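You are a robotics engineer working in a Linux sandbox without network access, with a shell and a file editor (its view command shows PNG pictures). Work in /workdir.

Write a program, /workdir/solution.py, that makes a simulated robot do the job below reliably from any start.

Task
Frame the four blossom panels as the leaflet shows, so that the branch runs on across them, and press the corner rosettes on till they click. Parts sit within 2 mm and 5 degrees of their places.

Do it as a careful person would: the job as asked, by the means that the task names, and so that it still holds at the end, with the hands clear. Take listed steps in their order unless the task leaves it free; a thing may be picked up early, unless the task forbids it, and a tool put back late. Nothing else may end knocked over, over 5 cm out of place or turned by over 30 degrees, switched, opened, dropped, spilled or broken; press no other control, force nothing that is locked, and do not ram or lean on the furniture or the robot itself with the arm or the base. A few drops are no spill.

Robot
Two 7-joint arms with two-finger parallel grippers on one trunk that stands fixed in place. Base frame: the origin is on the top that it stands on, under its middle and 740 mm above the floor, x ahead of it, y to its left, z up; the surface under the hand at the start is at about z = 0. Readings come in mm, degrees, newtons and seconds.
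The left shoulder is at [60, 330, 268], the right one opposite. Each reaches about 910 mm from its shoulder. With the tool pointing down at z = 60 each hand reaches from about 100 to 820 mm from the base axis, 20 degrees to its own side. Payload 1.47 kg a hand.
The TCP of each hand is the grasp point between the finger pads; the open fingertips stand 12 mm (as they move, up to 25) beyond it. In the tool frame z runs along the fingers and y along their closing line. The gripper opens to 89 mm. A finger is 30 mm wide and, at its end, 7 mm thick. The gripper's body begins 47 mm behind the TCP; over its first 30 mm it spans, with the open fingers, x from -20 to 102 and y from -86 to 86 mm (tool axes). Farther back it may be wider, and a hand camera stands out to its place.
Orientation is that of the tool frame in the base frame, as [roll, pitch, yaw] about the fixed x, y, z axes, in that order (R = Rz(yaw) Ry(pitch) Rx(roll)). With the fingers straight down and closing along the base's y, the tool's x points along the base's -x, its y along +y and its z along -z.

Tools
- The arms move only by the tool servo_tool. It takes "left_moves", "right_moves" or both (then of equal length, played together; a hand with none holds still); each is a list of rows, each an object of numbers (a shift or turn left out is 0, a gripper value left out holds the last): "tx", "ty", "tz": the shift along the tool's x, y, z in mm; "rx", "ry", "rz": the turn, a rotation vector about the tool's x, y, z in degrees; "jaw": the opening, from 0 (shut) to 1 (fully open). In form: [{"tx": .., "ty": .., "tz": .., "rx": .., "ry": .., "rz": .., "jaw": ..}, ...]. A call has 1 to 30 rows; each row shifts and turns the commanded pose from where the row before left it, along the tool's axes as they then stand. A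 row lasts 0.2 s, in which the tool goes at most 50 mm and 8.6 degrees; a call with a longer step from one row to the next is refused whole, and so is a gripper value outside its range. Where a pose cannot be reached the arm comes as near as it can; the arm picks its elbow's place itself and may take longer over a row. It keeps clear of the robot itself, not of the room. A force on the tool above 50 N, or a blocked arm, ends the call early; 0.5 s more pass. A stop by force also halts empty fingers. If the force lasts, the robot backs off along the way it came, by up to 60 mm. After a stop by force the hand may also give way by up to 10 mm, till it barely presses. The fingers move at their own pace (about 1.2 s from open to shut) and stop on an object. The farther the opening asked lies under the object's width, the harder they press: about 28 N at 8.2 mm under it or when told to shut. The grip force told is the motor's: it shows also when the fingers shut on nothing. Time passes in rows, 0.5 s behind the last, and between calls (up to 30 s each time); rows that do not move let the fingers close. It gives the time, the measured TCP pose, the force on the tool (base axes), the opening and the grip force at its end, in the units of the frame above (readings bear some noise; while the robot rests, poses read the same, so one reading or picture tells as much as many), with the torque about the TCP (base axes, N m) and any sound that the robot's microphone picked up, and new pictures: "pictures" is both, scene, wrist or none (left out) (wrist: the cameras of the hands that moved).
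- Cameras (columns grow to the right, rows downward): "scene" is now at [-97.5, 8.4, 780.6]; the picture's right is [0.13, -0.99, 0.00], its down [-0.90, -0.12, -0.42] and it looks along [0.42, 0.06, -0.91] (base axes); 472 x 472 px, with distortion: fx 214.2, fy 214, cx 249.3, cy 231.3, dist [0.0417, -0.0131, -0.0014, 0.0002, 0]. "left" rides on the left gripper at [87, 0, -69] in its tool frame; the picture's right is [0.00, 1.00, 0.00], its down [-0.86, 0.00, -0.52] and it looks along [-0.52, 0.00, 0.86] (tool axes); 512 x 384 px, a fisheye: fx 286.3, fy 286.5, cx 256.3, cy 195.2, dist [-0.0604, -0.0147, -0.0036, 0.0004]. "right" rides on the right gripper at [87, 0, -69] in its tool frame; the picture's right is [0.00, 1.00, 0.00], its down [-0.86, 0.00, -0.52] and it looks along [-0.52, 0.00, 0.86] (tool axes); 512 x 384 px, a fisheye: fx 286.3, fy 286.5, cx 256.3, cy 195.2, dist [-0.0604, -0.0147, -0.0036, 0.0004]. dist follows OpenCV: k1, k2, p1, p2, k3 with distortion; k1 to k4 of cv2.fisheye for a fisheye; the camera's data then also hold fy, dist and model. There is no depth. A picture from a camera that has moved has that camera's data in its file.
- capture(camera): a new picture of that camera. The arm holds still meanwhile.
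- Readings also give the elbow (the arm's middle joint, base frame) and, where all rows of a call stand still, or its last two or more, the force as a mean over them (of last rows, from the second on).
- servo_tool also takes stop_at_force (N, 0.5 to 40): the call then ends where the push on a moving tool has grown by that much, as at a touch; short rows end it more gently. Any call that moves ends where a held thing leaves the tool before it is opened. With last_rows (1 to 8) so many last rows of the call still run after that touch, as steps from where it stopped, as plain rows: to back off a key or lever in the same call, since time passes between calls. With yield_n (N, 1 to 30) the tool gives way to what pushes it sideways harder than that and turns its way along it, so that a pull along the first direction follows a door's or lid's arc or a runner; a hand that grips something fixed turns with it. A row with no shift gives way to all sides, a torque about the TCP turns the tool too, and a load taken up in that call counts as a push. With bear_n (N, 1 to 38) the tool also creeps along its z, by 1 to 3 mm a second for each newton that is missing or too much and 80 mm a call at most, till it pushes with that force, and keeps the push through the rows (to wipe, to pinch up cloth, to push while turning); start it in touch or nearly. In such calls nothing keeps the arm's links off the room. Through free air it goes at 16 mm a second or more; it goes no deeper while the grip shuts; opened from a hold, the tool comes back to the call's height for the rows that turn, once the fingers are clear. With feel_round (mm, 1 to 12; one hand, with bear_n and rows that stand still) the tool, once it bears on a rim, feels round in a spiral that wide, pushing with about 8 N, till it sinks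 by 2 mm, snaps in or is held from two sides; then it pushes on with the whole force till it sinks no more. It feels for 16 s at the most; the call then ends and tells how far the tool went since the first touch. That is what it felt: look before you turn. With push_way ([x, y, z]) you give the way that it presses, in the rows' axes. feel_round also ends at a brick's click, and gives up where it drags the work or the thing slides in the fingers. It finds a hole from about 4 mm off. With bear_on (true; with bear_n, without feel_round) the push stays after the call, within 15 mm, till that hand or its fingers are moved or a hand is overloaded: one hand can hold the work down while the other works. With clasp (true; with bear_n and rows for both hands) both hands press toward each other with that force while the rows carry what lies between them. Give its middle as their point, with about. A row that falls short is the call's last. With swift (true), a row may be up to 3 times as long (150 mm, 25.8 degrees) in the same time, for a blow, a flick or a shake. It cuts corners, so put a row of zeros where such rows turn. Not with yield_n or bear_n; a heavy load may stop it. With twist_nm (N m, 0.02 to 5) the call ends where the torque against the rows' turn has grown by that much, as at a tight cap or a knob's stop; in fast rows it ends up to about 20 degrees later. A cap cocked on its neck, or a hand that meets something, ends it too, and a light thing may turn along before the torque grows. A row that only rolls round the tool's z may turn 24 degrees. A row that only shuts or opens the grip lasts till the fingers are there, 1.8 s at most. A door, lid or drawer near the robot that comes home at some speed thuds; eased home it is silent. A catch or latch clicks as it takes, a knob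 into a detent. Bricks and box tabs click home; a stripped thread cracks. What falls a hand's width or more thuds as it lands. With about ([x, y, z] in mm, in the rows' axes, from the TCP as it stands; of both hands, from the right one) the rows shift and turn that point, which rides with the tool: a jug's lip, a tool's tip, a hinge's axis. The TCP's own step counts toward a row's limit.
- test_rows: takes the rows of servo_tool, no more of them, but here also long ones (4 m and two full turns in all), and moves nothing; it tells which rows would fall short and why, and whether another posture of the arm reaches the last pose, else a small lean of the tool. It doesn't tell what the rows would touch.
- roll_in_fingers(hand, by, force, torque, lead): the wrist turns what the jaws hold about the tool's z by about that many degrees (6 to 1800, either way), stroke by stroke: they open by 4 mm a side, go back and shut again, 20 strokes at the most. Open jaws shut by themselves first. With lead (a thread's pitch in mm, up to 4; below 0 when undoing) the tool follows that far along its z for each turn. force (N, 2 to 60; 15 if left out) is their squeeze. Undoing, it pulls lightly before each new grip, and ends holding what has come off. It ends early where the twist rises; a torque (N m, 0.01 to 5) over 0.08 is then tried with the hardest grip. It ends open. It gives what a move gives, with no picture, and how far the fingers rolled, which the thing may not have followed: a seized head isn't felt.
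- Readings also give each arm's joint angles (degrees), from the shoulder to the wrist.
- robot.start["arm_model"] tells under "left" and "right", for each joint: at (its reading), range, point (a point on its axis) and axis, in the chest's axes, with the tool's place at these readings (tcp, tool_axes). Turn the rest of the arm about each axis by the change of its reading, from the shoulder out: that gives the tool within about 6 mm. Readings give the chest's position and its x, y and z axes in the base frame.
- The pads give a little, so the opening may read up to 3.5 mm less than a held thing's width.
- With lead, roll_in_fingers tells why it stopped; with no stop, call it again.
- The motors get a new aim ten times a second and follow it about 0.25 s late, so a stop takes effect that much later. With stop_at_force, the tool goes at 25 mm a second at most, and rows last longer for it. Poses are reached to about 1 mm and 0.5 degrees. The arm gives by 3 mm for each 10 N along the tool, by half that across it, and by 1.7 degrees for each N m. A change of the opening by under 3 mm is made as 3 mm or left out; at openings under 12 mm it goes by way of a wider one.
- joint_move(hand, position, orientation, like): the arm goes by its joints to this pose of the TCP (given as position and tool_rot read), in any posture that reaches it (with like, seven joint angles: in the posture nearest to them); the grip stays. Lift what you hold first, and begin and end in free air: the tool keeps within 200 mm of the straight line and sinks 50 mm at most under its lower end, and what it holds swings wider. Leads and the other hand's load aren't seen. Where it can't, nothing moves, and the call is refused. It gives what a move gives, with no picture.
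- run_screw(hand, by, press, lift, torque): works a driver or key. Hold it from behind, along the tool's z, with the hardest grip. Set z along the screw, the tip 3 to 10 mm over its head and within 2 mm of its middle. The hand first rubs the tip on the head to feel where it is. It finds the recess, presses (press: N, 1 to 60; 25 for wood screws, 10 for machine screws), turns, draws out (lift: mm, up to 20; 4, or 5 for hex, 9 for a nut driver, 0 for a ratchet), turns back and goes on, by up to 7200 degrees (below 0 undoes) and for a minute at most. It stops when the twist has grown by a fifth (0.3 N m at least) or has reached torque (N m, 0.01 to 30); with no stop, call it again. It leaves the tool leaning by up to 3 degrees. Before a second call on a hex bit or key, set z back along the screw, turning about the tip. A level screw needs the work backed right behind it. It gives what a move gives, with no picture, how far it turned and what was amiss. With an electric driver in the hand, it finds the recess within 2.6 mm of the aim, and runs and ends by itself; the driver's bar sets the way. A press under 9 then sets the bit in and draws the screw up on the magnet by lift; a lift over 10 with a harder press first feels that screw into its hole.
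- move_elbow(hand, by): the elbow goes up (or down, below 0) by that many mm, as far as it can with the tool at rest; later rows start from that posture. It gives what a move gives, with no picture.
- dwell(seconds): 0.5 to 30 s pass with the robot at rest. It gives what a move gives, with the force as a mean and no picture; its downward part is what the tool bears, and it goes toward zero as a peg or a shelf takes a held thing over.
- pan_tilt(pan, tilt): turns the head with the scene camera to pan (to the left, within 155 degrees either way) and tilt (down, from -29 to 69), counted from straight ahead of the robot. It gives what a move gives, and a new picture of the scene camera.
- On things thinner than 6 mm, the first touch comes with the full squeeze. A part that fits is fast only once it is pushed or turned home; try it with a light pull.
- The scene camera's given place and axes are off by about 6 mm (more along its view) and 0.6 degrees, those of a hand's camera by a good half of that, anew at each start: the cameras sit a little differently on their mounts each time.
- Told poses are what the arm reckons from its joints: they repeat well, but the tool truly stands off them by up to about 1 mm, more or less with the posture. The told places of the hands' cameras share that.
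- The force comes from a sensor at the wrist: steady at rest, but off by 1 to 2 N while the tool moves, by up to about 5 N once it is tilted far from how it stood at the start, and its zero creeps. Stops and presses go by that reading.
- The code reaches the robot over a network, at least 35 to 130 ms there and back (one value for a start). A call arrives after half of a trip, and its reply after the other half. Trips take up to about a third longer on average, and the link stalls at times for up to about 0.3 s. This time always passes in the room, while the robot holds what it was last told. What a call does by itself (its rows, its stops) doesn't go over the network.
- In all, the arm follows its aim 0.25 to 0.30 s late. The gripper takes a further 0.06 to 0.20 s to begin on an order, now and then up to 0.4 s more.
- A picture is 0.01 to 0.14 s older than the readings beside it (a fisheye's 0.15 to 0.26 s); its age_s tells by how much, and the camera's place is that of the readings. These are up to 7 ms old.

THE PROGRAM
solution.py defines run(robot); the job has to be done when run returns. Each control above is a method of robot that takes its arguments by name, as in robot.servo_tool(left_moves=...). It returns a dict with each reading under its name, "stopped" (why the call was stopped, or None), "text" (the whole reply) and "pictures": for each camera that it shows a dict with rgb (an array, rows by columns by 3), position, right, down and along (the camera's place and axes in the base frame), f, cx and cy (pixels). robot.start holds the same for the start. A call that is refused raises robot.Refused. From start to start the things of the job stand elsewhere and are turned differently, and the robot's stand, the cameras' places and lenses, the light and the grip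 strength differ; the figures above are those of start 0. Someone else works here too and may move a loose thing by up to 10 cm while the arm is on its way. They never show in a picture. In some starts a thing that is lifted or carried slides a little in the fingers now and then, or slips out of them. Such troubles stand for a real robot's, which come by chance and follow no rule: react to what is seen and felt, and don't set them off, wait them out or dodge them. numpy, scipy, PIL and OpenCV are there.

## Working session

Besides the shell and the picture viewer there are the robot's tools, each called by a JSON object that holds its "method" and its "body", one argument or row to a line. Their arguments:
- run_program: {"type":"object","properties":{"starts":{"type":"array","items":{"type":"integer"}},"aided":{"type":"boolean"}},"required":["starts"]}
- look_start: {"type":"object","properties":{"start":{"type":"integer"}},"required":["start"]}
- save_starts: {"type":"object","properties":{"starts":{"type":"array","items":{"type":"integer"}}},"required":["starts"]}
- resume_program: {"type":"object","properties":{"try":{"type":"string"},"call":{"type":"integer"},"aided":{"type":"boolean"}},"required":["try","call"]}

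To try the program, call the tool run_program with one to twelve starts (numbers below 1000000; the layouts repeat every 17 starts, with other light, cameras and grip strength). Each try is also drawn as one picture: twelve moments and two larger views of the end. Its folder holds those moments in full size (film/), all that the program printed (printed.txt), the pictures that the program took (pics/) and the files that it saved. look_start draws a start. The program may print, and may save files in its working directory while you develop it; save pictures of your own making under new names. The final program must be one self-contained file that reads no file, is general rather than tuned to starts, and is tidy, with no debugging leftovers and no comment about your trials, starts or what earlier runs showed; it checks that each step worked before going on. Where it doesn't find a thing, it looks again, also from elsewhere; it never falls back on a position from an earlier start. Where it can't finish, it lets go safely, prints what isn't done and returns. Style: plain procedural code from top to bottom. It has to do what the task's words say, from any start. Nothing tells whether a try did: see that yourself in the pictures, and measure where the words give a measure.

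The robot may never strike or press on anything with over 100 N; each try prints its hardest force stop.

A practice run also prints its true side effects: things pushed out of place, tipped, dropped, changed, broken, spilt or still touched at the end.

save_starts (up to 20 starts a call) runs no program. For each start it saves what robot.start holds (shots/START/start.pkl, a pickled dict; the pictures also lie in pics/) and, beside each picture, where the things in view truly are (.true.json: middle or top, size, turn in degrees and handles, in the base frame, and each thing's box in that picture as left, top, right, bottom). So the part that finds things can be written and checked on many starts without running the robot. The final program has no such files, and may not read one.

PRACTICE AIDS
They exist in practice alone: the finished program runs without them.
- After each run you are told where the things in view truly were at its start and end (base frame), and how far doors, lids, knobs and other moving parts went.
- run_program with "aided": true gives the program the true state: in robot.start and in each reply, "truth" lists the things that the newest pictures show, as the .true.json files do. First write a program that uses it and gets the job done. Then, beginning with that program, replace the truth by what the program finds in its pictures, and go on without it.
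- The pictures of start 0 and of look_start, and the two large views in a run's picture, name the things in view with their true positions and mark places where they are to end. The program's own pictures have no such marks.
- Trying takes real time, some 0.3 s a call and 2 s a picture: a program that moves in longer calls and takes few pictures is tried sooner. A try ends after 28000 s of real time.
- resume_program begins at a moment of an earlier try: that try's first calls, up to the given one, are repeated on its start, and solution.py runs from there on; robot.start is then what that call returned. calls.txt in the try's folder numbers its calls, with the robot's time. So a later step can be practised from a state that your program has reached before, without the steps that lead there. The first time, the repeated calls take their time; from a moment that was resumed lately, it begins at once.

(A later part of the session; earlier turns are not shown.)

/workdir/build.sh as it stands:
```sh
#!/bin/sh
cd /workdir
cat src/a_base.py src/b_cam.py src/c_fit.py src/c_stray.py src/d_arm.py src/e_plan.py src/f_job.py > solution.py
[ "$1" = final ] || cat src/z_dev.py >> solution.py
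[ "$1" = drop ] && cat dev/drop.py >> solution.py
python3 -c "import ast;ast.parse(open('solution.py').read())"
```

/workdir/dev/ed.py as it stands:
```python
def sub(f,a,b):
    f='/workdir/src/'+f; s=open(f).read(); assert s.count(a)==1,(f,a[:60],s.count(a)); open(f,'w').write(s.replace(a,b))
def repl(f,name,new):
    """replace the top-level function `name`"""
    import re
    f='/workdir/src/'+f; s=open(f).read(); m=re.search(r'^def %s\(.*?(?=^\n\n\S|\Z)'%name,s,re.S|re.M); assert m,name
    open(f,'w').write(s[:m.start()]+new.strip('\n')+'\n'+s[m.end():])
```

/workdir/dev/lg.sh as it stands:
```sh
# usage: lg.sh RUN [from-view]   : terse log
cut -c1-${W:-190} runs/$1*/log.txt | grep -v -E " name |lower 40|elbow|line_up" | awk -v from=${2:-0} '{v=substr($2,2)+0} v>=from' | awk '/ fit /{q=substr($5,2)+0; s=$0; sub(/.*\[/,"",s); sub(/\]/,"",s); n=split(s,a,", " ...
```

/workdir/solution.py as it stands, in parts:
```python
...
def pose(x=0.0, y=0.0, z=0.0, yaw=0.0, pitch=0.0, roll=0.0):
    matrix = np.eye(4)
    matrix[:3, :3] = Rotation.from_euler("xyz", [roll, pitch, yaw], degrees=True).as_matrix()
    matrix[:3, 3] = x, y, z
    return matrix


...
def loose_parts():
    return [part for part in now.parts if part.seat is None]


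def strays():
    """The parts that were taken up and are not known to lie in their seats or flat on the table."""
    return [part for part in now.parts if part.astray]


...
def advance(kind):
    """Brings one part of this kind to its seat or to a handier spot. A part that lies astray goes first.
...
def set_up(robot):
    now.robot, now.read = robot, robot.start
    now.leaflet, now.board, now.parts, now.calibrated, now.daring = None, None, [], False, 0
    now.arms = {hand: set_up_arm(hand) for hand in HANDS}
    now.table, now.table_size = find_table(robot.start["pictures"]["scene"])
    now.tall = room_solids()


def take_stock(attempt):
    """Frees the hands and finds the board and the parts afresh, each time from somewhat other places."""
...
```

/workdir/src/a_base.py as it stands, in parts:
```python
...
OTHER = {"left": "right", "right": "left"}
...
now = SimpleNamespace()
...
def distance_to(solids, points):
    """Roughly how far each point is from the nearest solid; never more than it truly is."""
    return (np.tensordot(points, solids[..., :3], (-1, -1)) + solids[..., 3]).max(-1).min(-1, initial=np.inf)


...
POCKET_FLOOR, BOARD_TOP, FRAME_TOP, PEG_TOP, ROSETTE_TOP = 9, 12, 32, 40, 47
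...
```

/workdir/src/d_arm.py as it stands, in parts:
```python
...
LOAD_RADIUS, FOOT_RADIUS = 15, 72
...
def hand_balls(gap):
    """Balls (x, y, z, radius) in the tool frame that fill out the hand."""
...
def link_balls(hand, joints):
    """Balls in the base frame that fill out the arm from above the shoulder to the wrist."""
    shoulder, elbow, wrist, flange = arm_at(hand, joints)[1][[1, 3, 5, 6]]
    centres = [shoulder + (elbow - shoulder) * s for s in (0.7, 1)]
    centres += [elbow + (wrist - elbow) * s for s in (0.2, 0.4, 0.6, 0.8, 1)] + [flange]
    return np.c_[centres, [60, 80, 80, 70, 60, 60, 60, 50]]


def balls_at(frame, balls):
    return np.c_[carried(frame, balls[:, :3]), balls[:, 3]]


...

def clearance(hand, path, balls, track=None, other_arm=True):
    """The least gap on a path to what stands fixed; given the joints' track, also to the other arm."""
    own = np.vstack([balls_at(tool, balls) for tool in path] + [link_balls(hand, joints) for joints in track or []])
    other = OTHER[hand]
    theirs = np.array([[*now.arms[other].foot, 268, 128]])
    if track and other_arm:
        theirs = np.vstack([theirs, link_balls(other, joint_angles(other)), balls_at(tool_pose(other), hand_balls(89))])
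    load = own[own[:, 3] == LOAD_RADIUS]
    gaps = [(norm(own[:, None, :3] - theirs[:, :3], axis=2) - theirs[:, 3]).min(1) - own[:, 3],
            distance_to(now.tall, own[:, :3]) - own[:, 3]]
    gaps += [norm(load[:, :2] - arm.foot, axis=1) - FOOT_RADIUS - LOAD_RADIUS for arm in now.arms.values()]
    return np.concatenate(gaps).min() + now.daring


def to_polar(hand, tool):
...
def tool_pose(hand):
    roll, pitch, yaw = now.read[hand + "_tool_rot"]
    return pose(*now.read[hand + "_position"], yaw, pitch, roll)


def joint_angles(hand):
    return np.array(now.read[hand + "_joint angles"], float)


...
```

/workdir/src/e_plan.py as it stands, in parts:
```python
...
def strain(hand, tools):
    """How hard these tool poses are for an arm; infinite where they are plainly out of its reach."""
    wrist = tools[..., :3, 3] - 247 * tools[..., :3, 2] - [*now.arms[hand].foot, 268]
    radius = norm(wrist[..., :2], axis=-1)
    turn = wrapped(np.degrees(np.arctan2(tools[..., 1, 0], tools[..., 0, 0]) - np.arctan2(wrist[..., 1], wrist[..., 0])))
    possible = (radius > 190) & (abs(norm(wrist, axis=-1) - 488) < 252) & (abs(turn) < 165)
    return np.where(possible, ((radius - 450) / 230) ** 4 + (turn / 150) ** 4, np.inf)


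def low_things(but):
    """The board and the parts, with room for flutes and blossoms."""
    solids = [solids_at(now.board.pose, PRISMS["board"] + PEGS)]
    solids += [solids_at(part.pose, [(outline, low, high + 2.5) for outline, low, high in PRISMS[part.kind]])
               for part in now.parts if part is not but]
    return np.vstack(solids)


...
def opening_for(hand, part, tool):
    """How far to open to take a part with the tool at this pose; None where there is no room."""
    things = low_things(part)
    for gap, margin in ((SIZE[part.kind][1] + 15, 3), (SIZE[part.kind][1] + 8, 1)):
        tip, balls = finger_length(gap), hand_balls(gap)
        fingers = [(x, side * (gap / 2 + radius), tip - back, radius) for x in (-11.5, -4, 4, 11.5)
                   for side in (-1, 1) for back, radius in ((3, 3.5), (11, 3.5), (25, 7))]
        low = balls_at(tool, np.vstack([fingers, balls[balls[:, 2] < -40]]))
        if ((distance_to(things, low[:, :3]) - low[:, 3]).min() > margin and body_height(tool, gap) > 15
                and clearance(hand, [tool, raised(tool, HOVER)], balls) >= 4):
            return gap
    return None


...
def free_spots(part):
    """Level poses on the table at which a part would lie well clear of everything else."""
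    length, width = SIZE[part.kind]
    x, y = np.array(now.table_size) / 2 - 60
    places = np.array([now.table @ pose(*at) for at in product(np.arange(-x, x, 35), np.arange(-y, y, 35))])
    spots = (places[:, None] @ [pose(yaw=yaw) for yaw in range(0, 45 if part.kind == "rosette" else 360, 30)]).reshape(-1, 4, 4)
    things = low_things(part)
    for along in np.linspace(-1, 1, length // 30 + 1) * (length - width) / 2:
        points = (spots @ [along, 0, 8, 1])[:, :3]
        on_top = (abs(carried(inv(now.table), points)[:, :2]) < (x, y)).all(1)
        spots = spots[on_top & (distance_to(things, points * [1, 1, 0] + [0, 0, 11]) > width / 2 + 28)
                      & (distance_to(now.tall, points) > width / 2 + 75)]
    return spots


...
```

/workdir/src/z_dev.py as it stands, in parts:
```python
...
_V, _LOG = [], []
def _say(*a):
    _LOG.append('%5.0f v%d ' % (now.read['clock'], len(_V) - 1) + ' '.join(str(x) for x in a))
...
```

```bash
cd /workdir && export PYTHONPATH=dev:$PYTHONPATH; python3 - <<'E'
from ed import *
repl('d_arm.py','clearance','''
def clearance(hand, path, balls, track=None, other_arm=True):
    """The least gap on a path to what stands fixed; given the joints' track, also that of the arm's links."""
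    links = np.reshape([link_balls(hand, joints) for joints in track or []], (-1, 4))
    own = np.vstack([balls_at(tool, balls) for tool in path] + [links])
    load, other = own[own[:, 3] == LOAD_RADIUS], OTHER[hand]
    theirs = np.array([[*now.arms[other].foot, 268, 128]])
    if track and other_arm:
        theirs = np.vstack([theirs, link_balls(other, joint_angles(other)), balls_at(tool_pose(other), hand_balls(89))])
    gaps = [(norm(own[:, None, :3] - theirs[:, :3], axis=2) - theirs[:, 3]).min(1) - own[:, 3],
            distance_to(now.tall, own[:, :3]) - own[:, 3], links[:, 2] - links[:, 3] - ROSETTE_TOP]
    gaps += [norm(load[:, :2] - arm.foot, axis=1) - FOOT_RADIUS - LOAD_RADIUS for arm in now.arms.values()]
    return np.concatenate(gaps).min() + now.daring
''')
sub('e_plan.py','''    return np.where(possible, ((radius - 450) / 230) ** 4 + (turn / 150) ** 4, np.inf)''','''    lean = np.degrees(np.arccos(np.clip(-tools[..., 2, 2], -1, 1)))
    return np.where(possible, ((radius - 450) / 230) ** 4 + (turn / 150) ** 4 + (lean / 54) ** 8, np.inf)''')
sub('e_plan.py','''    things = low_things(part)
    for along in''','''    things, room = low_things(part), width / 2 + (80 if any(part.rest) else 28)
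    for along in''')
sub('e_plan.py','> width / 2 + 28)','> room)')
E
./build.sh; sh dev/all.sh | grep -E "cpu|Error|REDO|Trouble" | tr '\n' ';'; grep -n -E " (88[5-9]|94[0-1])\.[0-9] s" runs/022_start121/calls.txt | head; cat dev/sim.py | head -70
```

```text
0 (10, 6) cpu 4 sim 467 bad 0 ;1 (10, 6) cpu 3 sim 460 bad 0 ;2 (10, 6) cpu 8 sim 467 bad 0 ;3 (10, 6) cpu 2 sim 470 bad 0 ;4 (10, 6) cpu 6 sim 500 bad 0 ;5 (10, 6) cpu 6 sim 495 bad 0 ;6 (10, 6) cpu 3 sim 477 bad 0 ;7 (10, 6) cpu 3 sim 487 bad 0 ;8 (10, 6) cpu 3 sim 510 bad 0 ;9 (9, 6) cpu 3 sim 472 bad 0 ;10 (7, 6) cpu 7 sim 470 bad 0 ;11 (10, 6) cpu 7 sim 548 bad 0 ;12 (10, 6) cpu 3 sim 448 bad 0 ;13 (10, 6) cpu 3 sim 463 bad 0 ;14 (7, 6) cpu 4 sim 458 bad 0 ;15 (10, 6) cpu 2 sim 448 bad 0 ;16 (10, 6) cpu 4 sim 522 bad 0 ;619:619 886.0 s servo_tool
620:620 887.4 s servo_tool
621:621 888.5 s servo_tool
"""kinematic stand-in for planner tests: no vision, no contact"""
from off import *
import copy
def jit(s): return pickle.load(open(f'/workdir/shots/{s%17}/start.pkl','rb'))
class Fake:
    Refused=RuntimeError
    def __init__(s,st): s.start=st; s.q={h:np.array(st[h+'_joint angles'],float) for h in HANDS}; s.gap={h:89. for h in HANDS}; s.t=0; s.aim={}; s.bad=0
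    def reply(s):
        r=dict(stopped=None,text='',clock=s.t,heard='snap'); r['chest position']=s.start['chest position']
        for h in HANDS:
            T=s.aim.get(h,now.arms[h].aim); r[h+'_position']=T[:3,3].copy(); r[h+'_tool_rot']=Rotation.from_matrix(T[:3,:3]).as_euler('xyz',degrees=True)
            r[h+'_joint angles']=s.q[h]; r[h+'_finger_gap']=s.gap[h]; r[h+'_ft_force']=[0,0,0]
        return r
    def servo_tool(s,**k):
        h=[h for h in HANDS if h+'_moves' in k][0]; T=s.aim.get(h,now.arms[h].aim)
        for r in k[h+'_moves']:
            T=T@from_step(np.array([r.get(n,0.) for n in ('tx','ty','tz','rx','ry','rz')])); s.t+=.2
            tr=joints_along(h,s.q[h],[T])
            if tr is None: s.bad+=1; LOG.append(("bad",h,s.q[h].round(),0,to_polar(h,T).round(),[0],"bad")) if s.bad==1 else 0
            else: s.q[h]=tr[0]
            if 'jaw' in r: s.gap[h]=r['jaw']*89 if r['jaw']>0 or not s.closing else s.closing
        s.aim[h]=T; s.t+=.5
        return s.reply()
    def test_rows(s,**k): return dict(text='ok')
    def joint_move(s,hand,position,orientation,like):
        s.q[hand]=np.array(like); return s.reply()
    def move_elbow(s,hand,by):
        T=s.aim.get(hand,now.arms[hand].aim); q=s.q[hand]
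        for i in range(120):
            tool,pts,ax=arm_at(hand,q); J=np.c_[np.cross(ax,tool[:3,3]-pts)/300,ax]; n=np.linalg.svd(J.T)[2][-1]
            rise=np.cross(ax[:3],pts[3]-pts[:3])[:,2]@n[:3]
            if abs(rise)<3: break
            tr=joints_along(hand,q+n*np.clip(rise/4,-3,3),[T])
            if tr is None: break
            q=tr[0]
        s.q[hand]=q
        return s.reply()
def setup(s,rng=None):
    st=jit(s); R=Fake(st); R.closing=0; set_up(R)
    things=[]
    for t in truth(s):
        n,c,yaw=true_pose(t)
        kind='panel' if n in BLOSSOMS else n
        things.append(thing(kind,pose(c[0],c[1],0,yaw),n))
    now.board=[t for t in things if t.kind=='board'][0]
    if now.board.pose[:3,1]@now.table[:3,1]<0: now.board.pose=now.board.pose@pose(yaw=180)
    now.leaflet=leaflet_solid([t for t in things if t.kind=='leaflet'][0].pose); now.tall=np.vstack([now.tall,now.leaflet])
    now.parts=[t for t in things if t.kind in COUNT]
    return R
LOG=[]
def patch():
    S.look=lambda h: SimpleNamespace(hand=h,tool=tool_pose(h),gap=finger_gap(h))
    S.fit=lambda *a,**k: 1.0
    S.fit_loose=lambda *a,**k: 1.0; S.visible_edges=lambda *a:(np.ones(30),)
    S.name_panel=lambda *a: 1.0
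    S.find_board=S.find_parts=S.calibrate=lambda *a: None
    tk=S.take
    def take(part,plan):
        now.robot.closing=SIZE[part.kind][1]
        a,b=to_polar(plan.hand,part.pose@plan.grasp),to_polar(plan.hand,plan.target@plan.grasp)
        LOG.append((part.name,part.pose[:2,3].round(),plan.hand,plan.gap,a[:5].round(),b[:5].round(),'relay' if plan.target[2,3]<5 else ''))
        if len(LOG)>30: raise KeyError('loop')
        r=tk(part,plan); now.robot.closing=0
        if not r: LOG[-1]=LOG[-1][:-1]+(LOG[-1][-1]+" REDO "+str(joint_angles(plan.hand).round()),)
        return r
    S.take=take
    pr=S.press; S.press=lambda p,f:(p[2],pr(p,f)[1])
    S.off_seat=lambda *a:(0,0)
if __name__=='__main__':
    patch()
```

```bash
cd /workdir && cat > dev/tumble.py <<'E'
def _run(robot):
    set_up(robot); take_stock(0); n = 0
    for kind, rest, twice in (('rosette', (90, 0), 1), ('short', (0, 90), 1), ('panel', (180, 0), 0), ('long', (0, 90), 0)):
        part = min((p for p in loose_parts() if p.kind == kind), key=lambda p: norm(p.pose[:2, 3] - (400, 0)))
        part.rest, part.fallen, part.astray = rest, True, True
        _say('=== TUMBLE', kind)
        for i in range(7):
            try:
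                advance(kind)
            except Trouble: n += 1
            try:
                take_stock(n)
            except Trouble: n += 1
            T = [t for t in now.read.get('truth', []) if kind in t['name'] and t['tilt'] > 5]
            _say('  truth tilts', [(t['centre'], t['tilt']) for v in _V[-3:] for t in v['read'].get('truth', []) if t['tilt'] > 5][:1])
            if not strays(): break
            if twice and any(part.rest):
                twice = 0
                if kind == 'rosette': part.pose = part.pose @ pose(yaw=180)
                else: part.rest = (0, -part.rest[1])
        else:
            print('FAILED', kind); return
        print('righted', kind, i)
E
sed -i 's|^python3 -c|[ "$1" = tumble ] \&\& cat dev/tumble.py >> solution.py\npython3 -c|' build.sh; ./build.sh tumble; tail -3 solution.py
```

```text
        else:
            print('FAILED', kind); return
        print('righted', kind, i)
```

{"method": "run_program", "body": {
  "starts": [124,126],
  "aided": true
}}

```text
start 124: the program ran to its end; ended at 761 s after 482 calls; force stops 0; side effects: none; picture: runs/023_start124/film.png
truly, at the start (base frame, mm): frame back board middle [365.0, 200.0, 20.0], turned -175.0 degrees; white blossom panel middle [615.0, -208.0, 9.0], turned 96.0 degrees; pink blossom panel middle [285.0, -39.0, 9.0], turned -160.0 degrees; red blossom panel middle [534.0, -98.0, 9.0], turned 94.0 degrees; blue blossom panel middle [487.0, -381.0, 9.0], turned 95.0 degrees; long gilt moulding middle [406.0, 528.0, 10.0], turned -6.0 degrees; short gilt moulding middle [366.0, 425.0, 10.0], turned -2.0 degrees; long gilt moulding middle [356.0, 360.0, 10.0], turned -2.0 degrees; short gilt moulding middle [397.0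, 469.0, 10.0], turned 0.0 degrees; corner rosette middle [203.0, -300.0, 8.0], turned 91.0 degrees; corner rosette middle [340.0, -227.0, 8.0], turned 11.0 degrees; corner rosette middle [207.0, -119.0, 8.0], turned 35.0 degrees; corner rosette middle [229.0, -186.0, 8.0], turned 45.0 degrees; leaflet middle [666.0, 169.0, 133.0], turned -90.0 degrees
truly, at the end (base frame, mm): frame back board middle [365.0, 200.0, 20.0], turned -175.0 degrees; white blossom panel middle [615.0, -208.0, 9.0], turned 96.0 degrees; pink blossom panel middle [285.0, -39.0, 9.0], turned -160.0 degrees; red blossom panel middle [534.0, -98.0, 9.0], turned 94.0 degrees; blue blossom panel middle [487.0, -381.0, 9.0], turned 95.0 degrees; long gilt moulding middle [406.0, 528.0, 10.0], turned -6.0 degrees; short gilt moulding middle [366.0, 425.0, 10.0], turned -2.0 degrees; long gilt moulding middle [356.0, 360.0, 10.0], turned -2.0 degrees; short gilt moulding middle [397.0, 469.0, 10.0], turned 0.0 degrees; corner rosette middle [203.0, -300.0, 8.0], turned 91.0 degrees; corner rosette middle [340.0, -227.0, 8.0], turned 11.0 degrees; corner rosette middle [288.0, -440.0, 8.0], turned 110.0 degrees; corner rosette middle [229.0, -186.0, 8.0], turned 45.0 degrees
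FAILED rosette
  759 v46 END cpu 74 {'panel': 0, 'long': 0, 'short': 0, 'rosette': 0}

start 126: the program ran to its end; ended at 746 s after 407 calls; force stops 0; side effects: none; picture: runs/023_start126/film.png
truly, at the start (base frame, mm): frame back board middle [236.0, -114.0, 20.0], turned 153.0 degrees; white blossom panel middle [668.0, -325.0, 9.0], turned 80.0 degrees; pink blossom panel middle [253.0, -321.0, 9.0], turned -80.0 degrees; red blossom panel middle [458.0, -376.0, 9.0], turned 76.0 degrees; blue blossom panel middle [190.0, -489.0, 9.0], turned 166.0 degrees; long gilt moulding middle [389.0, 90.0, 10.0], turned -8.0 degrees; short gilt moulding middle [357.0, 235.0, 10.0], turned -2.0 degrees; long gilt moulding middle [388.0, 160.0, 10.0], turned 4.0 degrees; short gilt moulding middle [274.0, 385.0, 10.0], turned -134.0 degrees; corner rosette middle [446.0, -286.0, 8.0], turned 33.0 degrees; corner rosette middle [294.0, -480.0, 8.0], turned 82.0 degrees; corner rosette middle [271.0, -403.0, 8.0], turned -9.0 degrees; corner rosette middle [263.0, -543.0, 8.0], turned -142.0 degrees; leaflet middle [659.0, 16.0, 133.0], turned -90.0 degrees
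truly, at the end (base frame, mm): frame back board middle [236.0, -114.0, 20.0], turned 153.0 degrees; white blossom panel middle [668.0, -325.0, 9.0], turned 80.0 degrees; pink blossom panel middle [253.0, -321.0, 9.0], turned -80.0 degrees; red blossom panel middle [458.0, -376.0, 9.0], turned 76.0 degrees; blue blossom panel middle [190.0, -489.0, 9.0], turned 166.0 degrees; long gilt moulding middle [389.0, 90.0, 10.0], turned -8.0 degrees; short gilt moulding middle [357.0, 235.0, 10.0], turned -2.0 degrees; long gilt moulding middle [388.0, 160.0, 10.0], turned 4.0 degrees; short gilt moulding middle [274.0, 385.0, 10.0], turned -134.0 degrees; corner rosette middle [513.0, -524.0, 12.0], turned 24.0 degrees; corner rosette middle [294.0, -480.0, 8.0], turned 82.0 degrees; corner rosette middle [271.0, -403.0, 8.0], turned -9.0 degrees; corner rosette middle [263.0, -543.0, 8.0], turned -142.0 degrees
FAILED rosette
  746 v52 END cpu 92 {'panel': 0, 'long': 0, 'short': 0, 'rosette': 0}
```

```bash
cd /workdir && for s in 124 126; do sh dev/lg.sh 023_start$s | grep -v -E "TEST|fit rosette|line_up|off_seat|parts|mounts" | cut -c1-210; echo; done
```

```text
   58 v8   no travel right [400.0, -70.0, 330.0, 90.0, -28.0, -0.0]
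  124 v15 === TUMBLE rosette
  124 v15 STRAY PLAN rosette (5.6, 'left', 'gap', 39, 'grasp', [1.0, 0.0, 31.0], 'pick', [474.0, -72.0, 31.0, 1.0, 24.0, 0.0], 'put', [811.0, -71.0, 25.0, -19.0, -48.0, -0.0])
  152 v15   grip left
  164 v15   lower 27.0 True [326.9, -435.0, 28.3] F [0.1, -0.1, 2.8] 
  172 v15   no travel left [620.0, -71.0, 140.0, -110.0, 0.0, -0.0]
  172 v15   no travel left [620.0, -71.0, 200.0, -110.0, 0.0, -0.0]
  172 v15   no travel left [620.0, -71.0, 260.0, -110.0, 0.0, -0.0]
  213 v20 LOCATE rosette True (90, 0) [0.51, 0.93, 0.34, 0.49, 0.41] [326.9, -452.6, 8.1] [0.0, -0.4, 94.5] 5
  213 v20   truth tilts [([327.0, -450.0, 12.0], 87)]
  213 v20 STRAY PLAN rosette (5.0, 'right', 'gap', 39, 'grasp', [-7.0, 0.0, 31.0], 'pick', [290.0, -23.0, 39.0, -62.0, 24.0, -0.0], 'put', [254.0, -24.0, 18.0, -66.0, -48.0, -0.0])
  241 v20   grip right
  254 v20   lower 27.0 True [293.3, -431.9, 28.5] F [0.8, 1.2, -0.3] 
  282 v23   no travel left [620.0, -74.0, 140.0, -110.0, 0.0, -0.0]
  282 v23   no travel left [620.0, -74.0, 200.0, -110.0, 0.0, -0.0]
  282 v23   no travel left [620.0, -74.0, 260.0, -110.0, 0.0, -0.0]
  282 v23   no travel left [620.0, -74.0, 140.0, 0.0, 0.0, -0.0]
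  282 v23   no travel left [620.0, -74.0, 200.0, 0.0, 0.0, -0.0]
  282 v23   no travel left [620.0, -74.0, 260.0, 0.0, 0.0, -0.0]
  282 v23   no travel left [620.0, -74.0, 140.0, 110.0, 0.0, -0.0]
  282 v23   no travel left [620.0, -74.0, 200.0, 110.0, 0.0, -0.0]
  298 v24 LOCATE rosette True (160, 0) [0.89, 0.97, 0.8, 0.81, 0.87] [290.9, -453.4, 5.5] [-0.2, -0.4, -73.9] 4
  298 v24   truth tilts [([290.0, -454.0, 8.0], 159)]
  319 v24 STRAY PLAN rosette (4.5, 'right', 'gap', 39, 'grasp', [1.0, 0.0, 31.0], 'pick', [262.0, -28.0, 37.0, -46.0, 24.0, -0.0], 'put', [287.0, -21.0, 29.0, -68.0, -48.0, -0.0])
  337 v24   grip right
  348 v24   lower 27.0 True [327.8, -435.9, 28.4] F [0.4, 1.1, -0.3] 
  379 v27   no travel left [620.0, -71.0, 140.0, -110.0, 0.0, -0.0]
  379 v27   no travel left [620.0, -71.0, 200.0, -110.0, 0.0, -0.0]
  379 v27   no travel left [620.0, -71.0, 260.0, -110.0, 0.0, -0.0]
  396 v29 LOCATE rosette True (160, 0) [0.68, 0.96, 0.61, 0.56, 0.66] [323.5, -471.6, 4.6] [1.0, 2.3, -67.6] 5
  396 v29   truth tilts [([323.0, -472.0, 8.0], 159)]
  419 v29 STRAY PLAN rosette (5.4, 'right', 'gap', 39, 'grasp', [1.0, 0.0, 31.0], 'pick', [300.0, -29.0, 36.0, -39.0, 26.0, 1.0], 'put', [287.0, -21.0, 29.0, -68.0, -48.0, -0.0])
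  437 v29   grip right
  449 v29   lower 27.0 False [328.3, -434.7, 29.1] F [0.1, 1.0, -1.0] 
  479 v32   no travel left [620.0, -71.0, 140.0, -110.0, 0.0, -0.0]
  479 v32   no travel left [620.0, -71.0, 200.0, -110.0, 0.0, -0.0]
  479 v32   no travel left [620.0, -71.0, 260.0, -110.0, 0.0, -0.0]
  497 v34 LOCATE rosette True (160, 0) [0.66, 0.95, 0.59, 0.54, 0.65] [326.3, -477.1, 6.7] [0.4, -1.4, -70.5] 5
  497 v34   truth tilts [([326.0, -476.0, 8.0], 180)]
  520 v34 STRAY PLAN rosette (5.9, 'right', 'gap', 39, 'grasp', [10.0, -0.0, 31.0], 'pick', [311.0, -30.0, 38.0, 140.0, -29.0, -0.0], 'put', [288.0, -22.0, 37.0, 112.0, 42.0, -0.0])
  541 v34 TROUBLE the fingers missed the rosette
  575 v37   no travel left [620.0, -72.0, 140.0, -86.0, 0.0, -0.0]
  575 v37   no travel left [620.0, -72.0, 200.0, -86.0, 0.0, -0.0]
  575 v37   no travel left [620.0, -72.0, 260.0, -86.0, 0.0, -0.0]
  592 v39 LOCATE rosette True (160, 0) [0.51, 0.97, 0.47, 0.38, 0.5] [335.6, -453.1, 3.8] [-0.3, -4.5, -85.1] 5
  592 v39   truth tilts [([335.0, -453.0, 8.0], 159)]
  617 v39 STRAY PLAN rosette (6.2, 'right', 'gap', 39, 'grasp', [8.0, 0.0, 30.0], 'pick', [305.0, -25.0, 34.0, -60.0, 8.0, -0.0], 'put', [257.0, -25.0, 36.0, -65.0, -60.0, -0.0])
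  636 v39   grip right
  647 v39   lower 27.0 False [291.9, -439.9, 32.8] F [0.2, 1.1, -1.3] 
  676 v42   no travel left [620.0, -74.0, 140.0, -86.0, 0.0, -0.0]
  676 v42   no travel left [620.0, -74.0, 200.0, -86.0, 0.0, -0.0]
  676 v42   no travel left [620.0, -74.0, 260.0, -86.0, 0.0, -0.0]
  676 v42   no travel left [620.0, -74.0, 140.0, 24.0, -0.0, -0.0]
  676 v42   no travel left [620.0, -74.0, 200.0, 24.0, -0.0, -0.0]
  676 v42   no travel left [620.0, -74.0, 260.0, 24.0, -0.0, -0.0]
  676 v42   no travel left [620.0, -74.0, 140.0, 134.0, 0.0, -0.0]
  676 v42   no travel left [620.0, -74.0, 200.0, 134.0, 0.0, -0.0]
  676 v42   no travel left [620.0, -74.0, 260.0, 134.0, 0.0, -0.0]
  676 v42 LOCATE rosette True (160, 0) [0.84, 0.96, 0.74, 0.73, 0.83] [293.2, -479.0, 4.2] [0.3, -8.3, 42.4] 3
  676 v42   truth tilts [([293.0, -479.0, 8.0], 159)]
  676 v42 STRAY PLAN rosette (5.8, 'right', 'gap', 39, 'grasp', [1.0, 0.0, 31.0], 'pick', [276.0, -33.0, 35.0, 76.0, 16.0, 0.0], 'put', [243.0, -17.0, 29.0, -73.0, -48.0, -0.0])
  705 v42   grip right
  720 v42   lower 27.0 True [293.4, -399.6, 28.0] F [0.1, 1.1, -0.4] 
  748 v45   no travel left [620.0, -73.0, 140.0, -86.0, 0.0, -0.0]
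  748 v45   no travel left [620.0, -73.0, 200.0, -86.0, 0.0, -0.0]
  748 v45   no travel left [620.0, -73.0, 260.0, -86.0, 0.0, -0.0]
  759 v46   no travel left [620.0, -73.0, 140.0, 134.0, 0.0, -0.0]
  759 v46   no travel left [620.0, -73.0, 200.0, 134.0, 0.0, -0.0]
  759 v46   no travel left [620.0, -73.0, 260.0, 134.0, 0.0, -0.0]
  759 v46 LOCATE rosette True (160, 0) [0.65, 0.97, 0.57, 0.58, 0.63] [287.9, -439.7, 4.8] [-1.3, -1.1, 15.9] 4
  759 v46   truth tilts [([288.0, -440.0, 8.0], 180)]
  759 v46 END cpu 74 {'panel': 0, 'long': 0, 'short': 0, 'rosette': 0}

  105 v15 === TUMBLE rosette
  124 v15 STRAY PLAN rosette (3.9, 'right', 'gap', 39, 'grasp', [1.0, 0.0, 31.0], 'pick', [388.0, 7.0, 31.0, -102.0, 24.0, 0.0], 'put', [384.0, 16.0, 25.0, -76.0, -48.0, -0.0])
  144 v15   grip right
  155 v15   lower 27.0 True [429.2, -222.6, 28.0] F [0.3, 0.4, 0.3] 
  207 v21 LOCATE rosette True (160, 0) [0.85, 0.95, 0.72, 0.73, 0.83] [431.6, -214.3, 3.4] [-0.3, -1.2, -135.4] 6
  207 v21   truth tilts [([431.0, -216.0, 8.0], 159)]
  207 v21 STRAY PLAN rosette (3.7, 'left', 'gap', 39, 'grasp', [1.0, 0.0, 31.0], 'pick', [659.0, -56.0, 34.0, 100.0, 25.0, 0.0], 'put', [665.0, -56.0, 29.0, -3.0, -48.0, -0.0])
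  234 v21   grip left
  239 v21   !! left stopped in row 10 (left hand): the held thing left the tool; the commanded pose is now the measured one None [429.6, -217.7, 105.3] 16
  239 v21 TROUBLE stopped in row 10 (left hand): the held thing left the tool; the commanded pose is now the measured one
  290 v27 LOCATE rosette True (160, 0) [0.71, 0.93, 0.59, 0.6, 0.68] [445.2, -219.3, 4.6] [1.0, -11.6, 55.0] 6
  290 v27   truth tilts [([445.0, -221.0, 8.0], 159)]
  290 v27 STRAY PLAN rosette (3.5, 'right', 'gap', 39, 'grasp', [1.0, 0.0, 31.0], 'pick', [397.0, 15.0, 35.0, 40.0, 12.0, 1.0], 'put', [396.0, 16.0, 29.0, -106.0, -48.0, -0.0])
  317 v27   grip right
  330 v27   lower 27.0 False [440.7, -217.8, 28.1] F [0.3, 0.3, 0.6] 
  383 v33 LOCATE rosette True (160, 0) [0.83, 0.94, 0.72, 0.73, 0.81] [441.2, -254.0, 4.0] [-0.4, -1.1, -110.6] 6
  383 v33   truth tilts [([440.0, -254.0, 8.0], 159)]
  409 v33 STRAY PLAN rosette (4.2, 'right', 'gap', 39, 'grasp', [10.0, -0.0, 31.0], 'pick', [384.0, 10.0, 35.0, 59.0, -29.0, 0.0], 'put', [396.0, 16.0, 37.0, 75.0, 42.0, -0.0])
  426 v33   grip right
  437 v33   lower 27.0 False [440.5, -221.5, 35.3] F [0.2, 0.0, -0.2] 
  488 v39 LOCATE rosette True (160, 0) [0.83, 0.95, 0.72, 0.7, 0.81] [442.3, -255.7, 3.8] [-0.0, -2.2, 178.0] 6
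  488 v39   truth tilts [([441.0, -256.0, 8.0], 159)]
  513 v39 STRAY PLAN rosette (4.5, 'right', 'gap', 39, 'grasp', [10.0, -0.0, 31.0], 'pick', [381.0, 11.0, 35.0, -13.0, -28.0, 0.0], 'put', [384.0, 16.0, 37.0, 105.0, 42.0, -0.0])
  529 v39   grip right
  541 v39   lower 27.0 False [430.6, -226.1, 35.9] F [0.1, -0.5, -0.5] 
  593 v45 LOCATE rosette True (160, 0) [0.82, 0.95, 0.7, 0.69, 0.8] [453.9, -258.5, 4.2] [-0.3, -7.5, 132.2] 6
  593 v45   truth tilts [([454.0, -258.0, 8.0], 159)]
  616 v45 STRAY PLAN rosette (4.4, 'right', 'gap', 39, 'grasp', [1.0, 0.0, 31.0], 'pick', [402.0, 10.0, 35.0, 122.0, 17.0, -0.0], 'put', [473.0, -21.0, 29.0, -38.0, -48.0, -0.0])
  634 v45   grip right
  649 v45   lower 27.0 False [500.1, -502.4, 28.2] F [-0.4, -0.1, 1.4] 
  654 v45   no travel right [497.0, -24.0, 140.0, -86.0, 0.0, -0.0]
  654 v45   no travel right [437.0, -24.0, 200.0, -86.0, 0.0, -0.0]
  659 v46   no travel right [497.0, -24.0, 140.0, 24.0, 0.0, -0.0]
  659 v46   no travel right [437.0, -24.0, 200.0, 24.0, 0.0, -0.0]
  659 v46   no travel right [377.0, -24.0, 260.0, 24.0, 0.0, -0.0]
  659 v46   no travel right [497.0, -24.0, 140.0, 134.0, 0.0, -0.0]
  659 v46   no travel right [437.0, -24.0, 200.0, 134.0, 0.0, -0.0]
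  659 v46   no travel right [377.0, -24.0, 260.0, 134.0, 0.0, -0.0]
  659 v46   no travel right [270.0, -70.0, 330.0, 0.0, 0.0, -0.0]
  659 v46   no travel right [260.0, -40.0, 330.0, 0.0, 0.0, -0.0]
  659 v46   no travel right [260.0, -15.0, 330.0, 0.0, 0.0, -0.0]
  659 v46   no travel right [260.0, 0.0, 330.0, 0.0, 0.0, -0.0]
  659 v46   no travel right [260.0, 20.0, 330.0, 0.0, 0.0, -0.0]
  684 v49 LOCATE rosette True (90, 0) [0.12, 0.94, 0.03, 0.1, 0.07] [511.0, -523.7, 7.2] [-0.0, 1.2, -62.1] 4
  684 v49   truth tilts [([513.0, -524.0, 12.0], 87)]
  706 v49 STRAY PLAN rosette None
  706 v49 STRAY PLAN rosette None
  706 v49 TROUBLE no rosette found that a hand can take
  746 v52   no travel right [491.0, -23.0, 140.0, -134.0, 0.0, -0.0]
  746 v52   no travel right [431.0, -23.0, 200.0, -134.0, 0.0, -0.0]
  746 v52   no travel right [371.0, -23.0, 260.0, -134.0, 0.0, -0.0]
  746 v52   no travel right [491.0, -23.0, 140.0, -24.0, 0.0, -0.0]
  746 v52   no travel right [431.0, -23.0, 200.0, -24.0, 0.0, -0.0]
  746 v52   no travel right [371.0, -23.0, 260.0, -24.0, 0.0, -0.0]
  746 v52   no travel right [491.0, -23.0, 140.0, 86.0, 0.0, -0.0]
  746 v52   no travel right [431.0, -23.0, 200.0, 86.0, 0.0, -0.0]
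  746 v52   no travel right [371.0, -23.0, 260.0, 86.0, 0.0, -0.0]
  746 v52 LOCATE rosette True (0, 0) [0.15, 0.9, 0.13, 0.11, 0.13] [494.7, -367.3, 19.9] [-0.1, -0.1, 152.0] 3
  746 v52   truth tilts [([513.0, -524.0, 12.0], 87)]
  746 v52 END cpu 92 {'panel': 0, 'long': 0, 'short': 0, 'rosette': 0}
```

```bash
cd /workdir; ls; wc -l src/*; cat build.sh
```

```text
build.sh
dev
pics
runs
shots
solution.py
src
start0
  149 src/a_base.py
   79 src/b_cam.py
  355 src/c_fit.py
  107 src/c_stray.py
  342 src/d_arm.py
  207 src/e_plan.py
  406 src/f_job.py
   35 src/t_survey.py
   61 src/z_dev.py
 1741 total
#!/bin/sh
cd /workdir
cat src/a_base.py src/b_cam.py src/c_fit.py src/c_stray.py src/d_arm.py src/e_plan.py src/f_job.py > solution.py
[ "$1" = final ] || cat src/z_dev.py >> solution.py
[ "$1" = drop ] && cat dev/drop.py >> solution.py
[ "$1" = tumble ] && cat dev/tumble.py >> solution.py
python3 -c "import ast;ast.parse(open('solution.py').read())"
```

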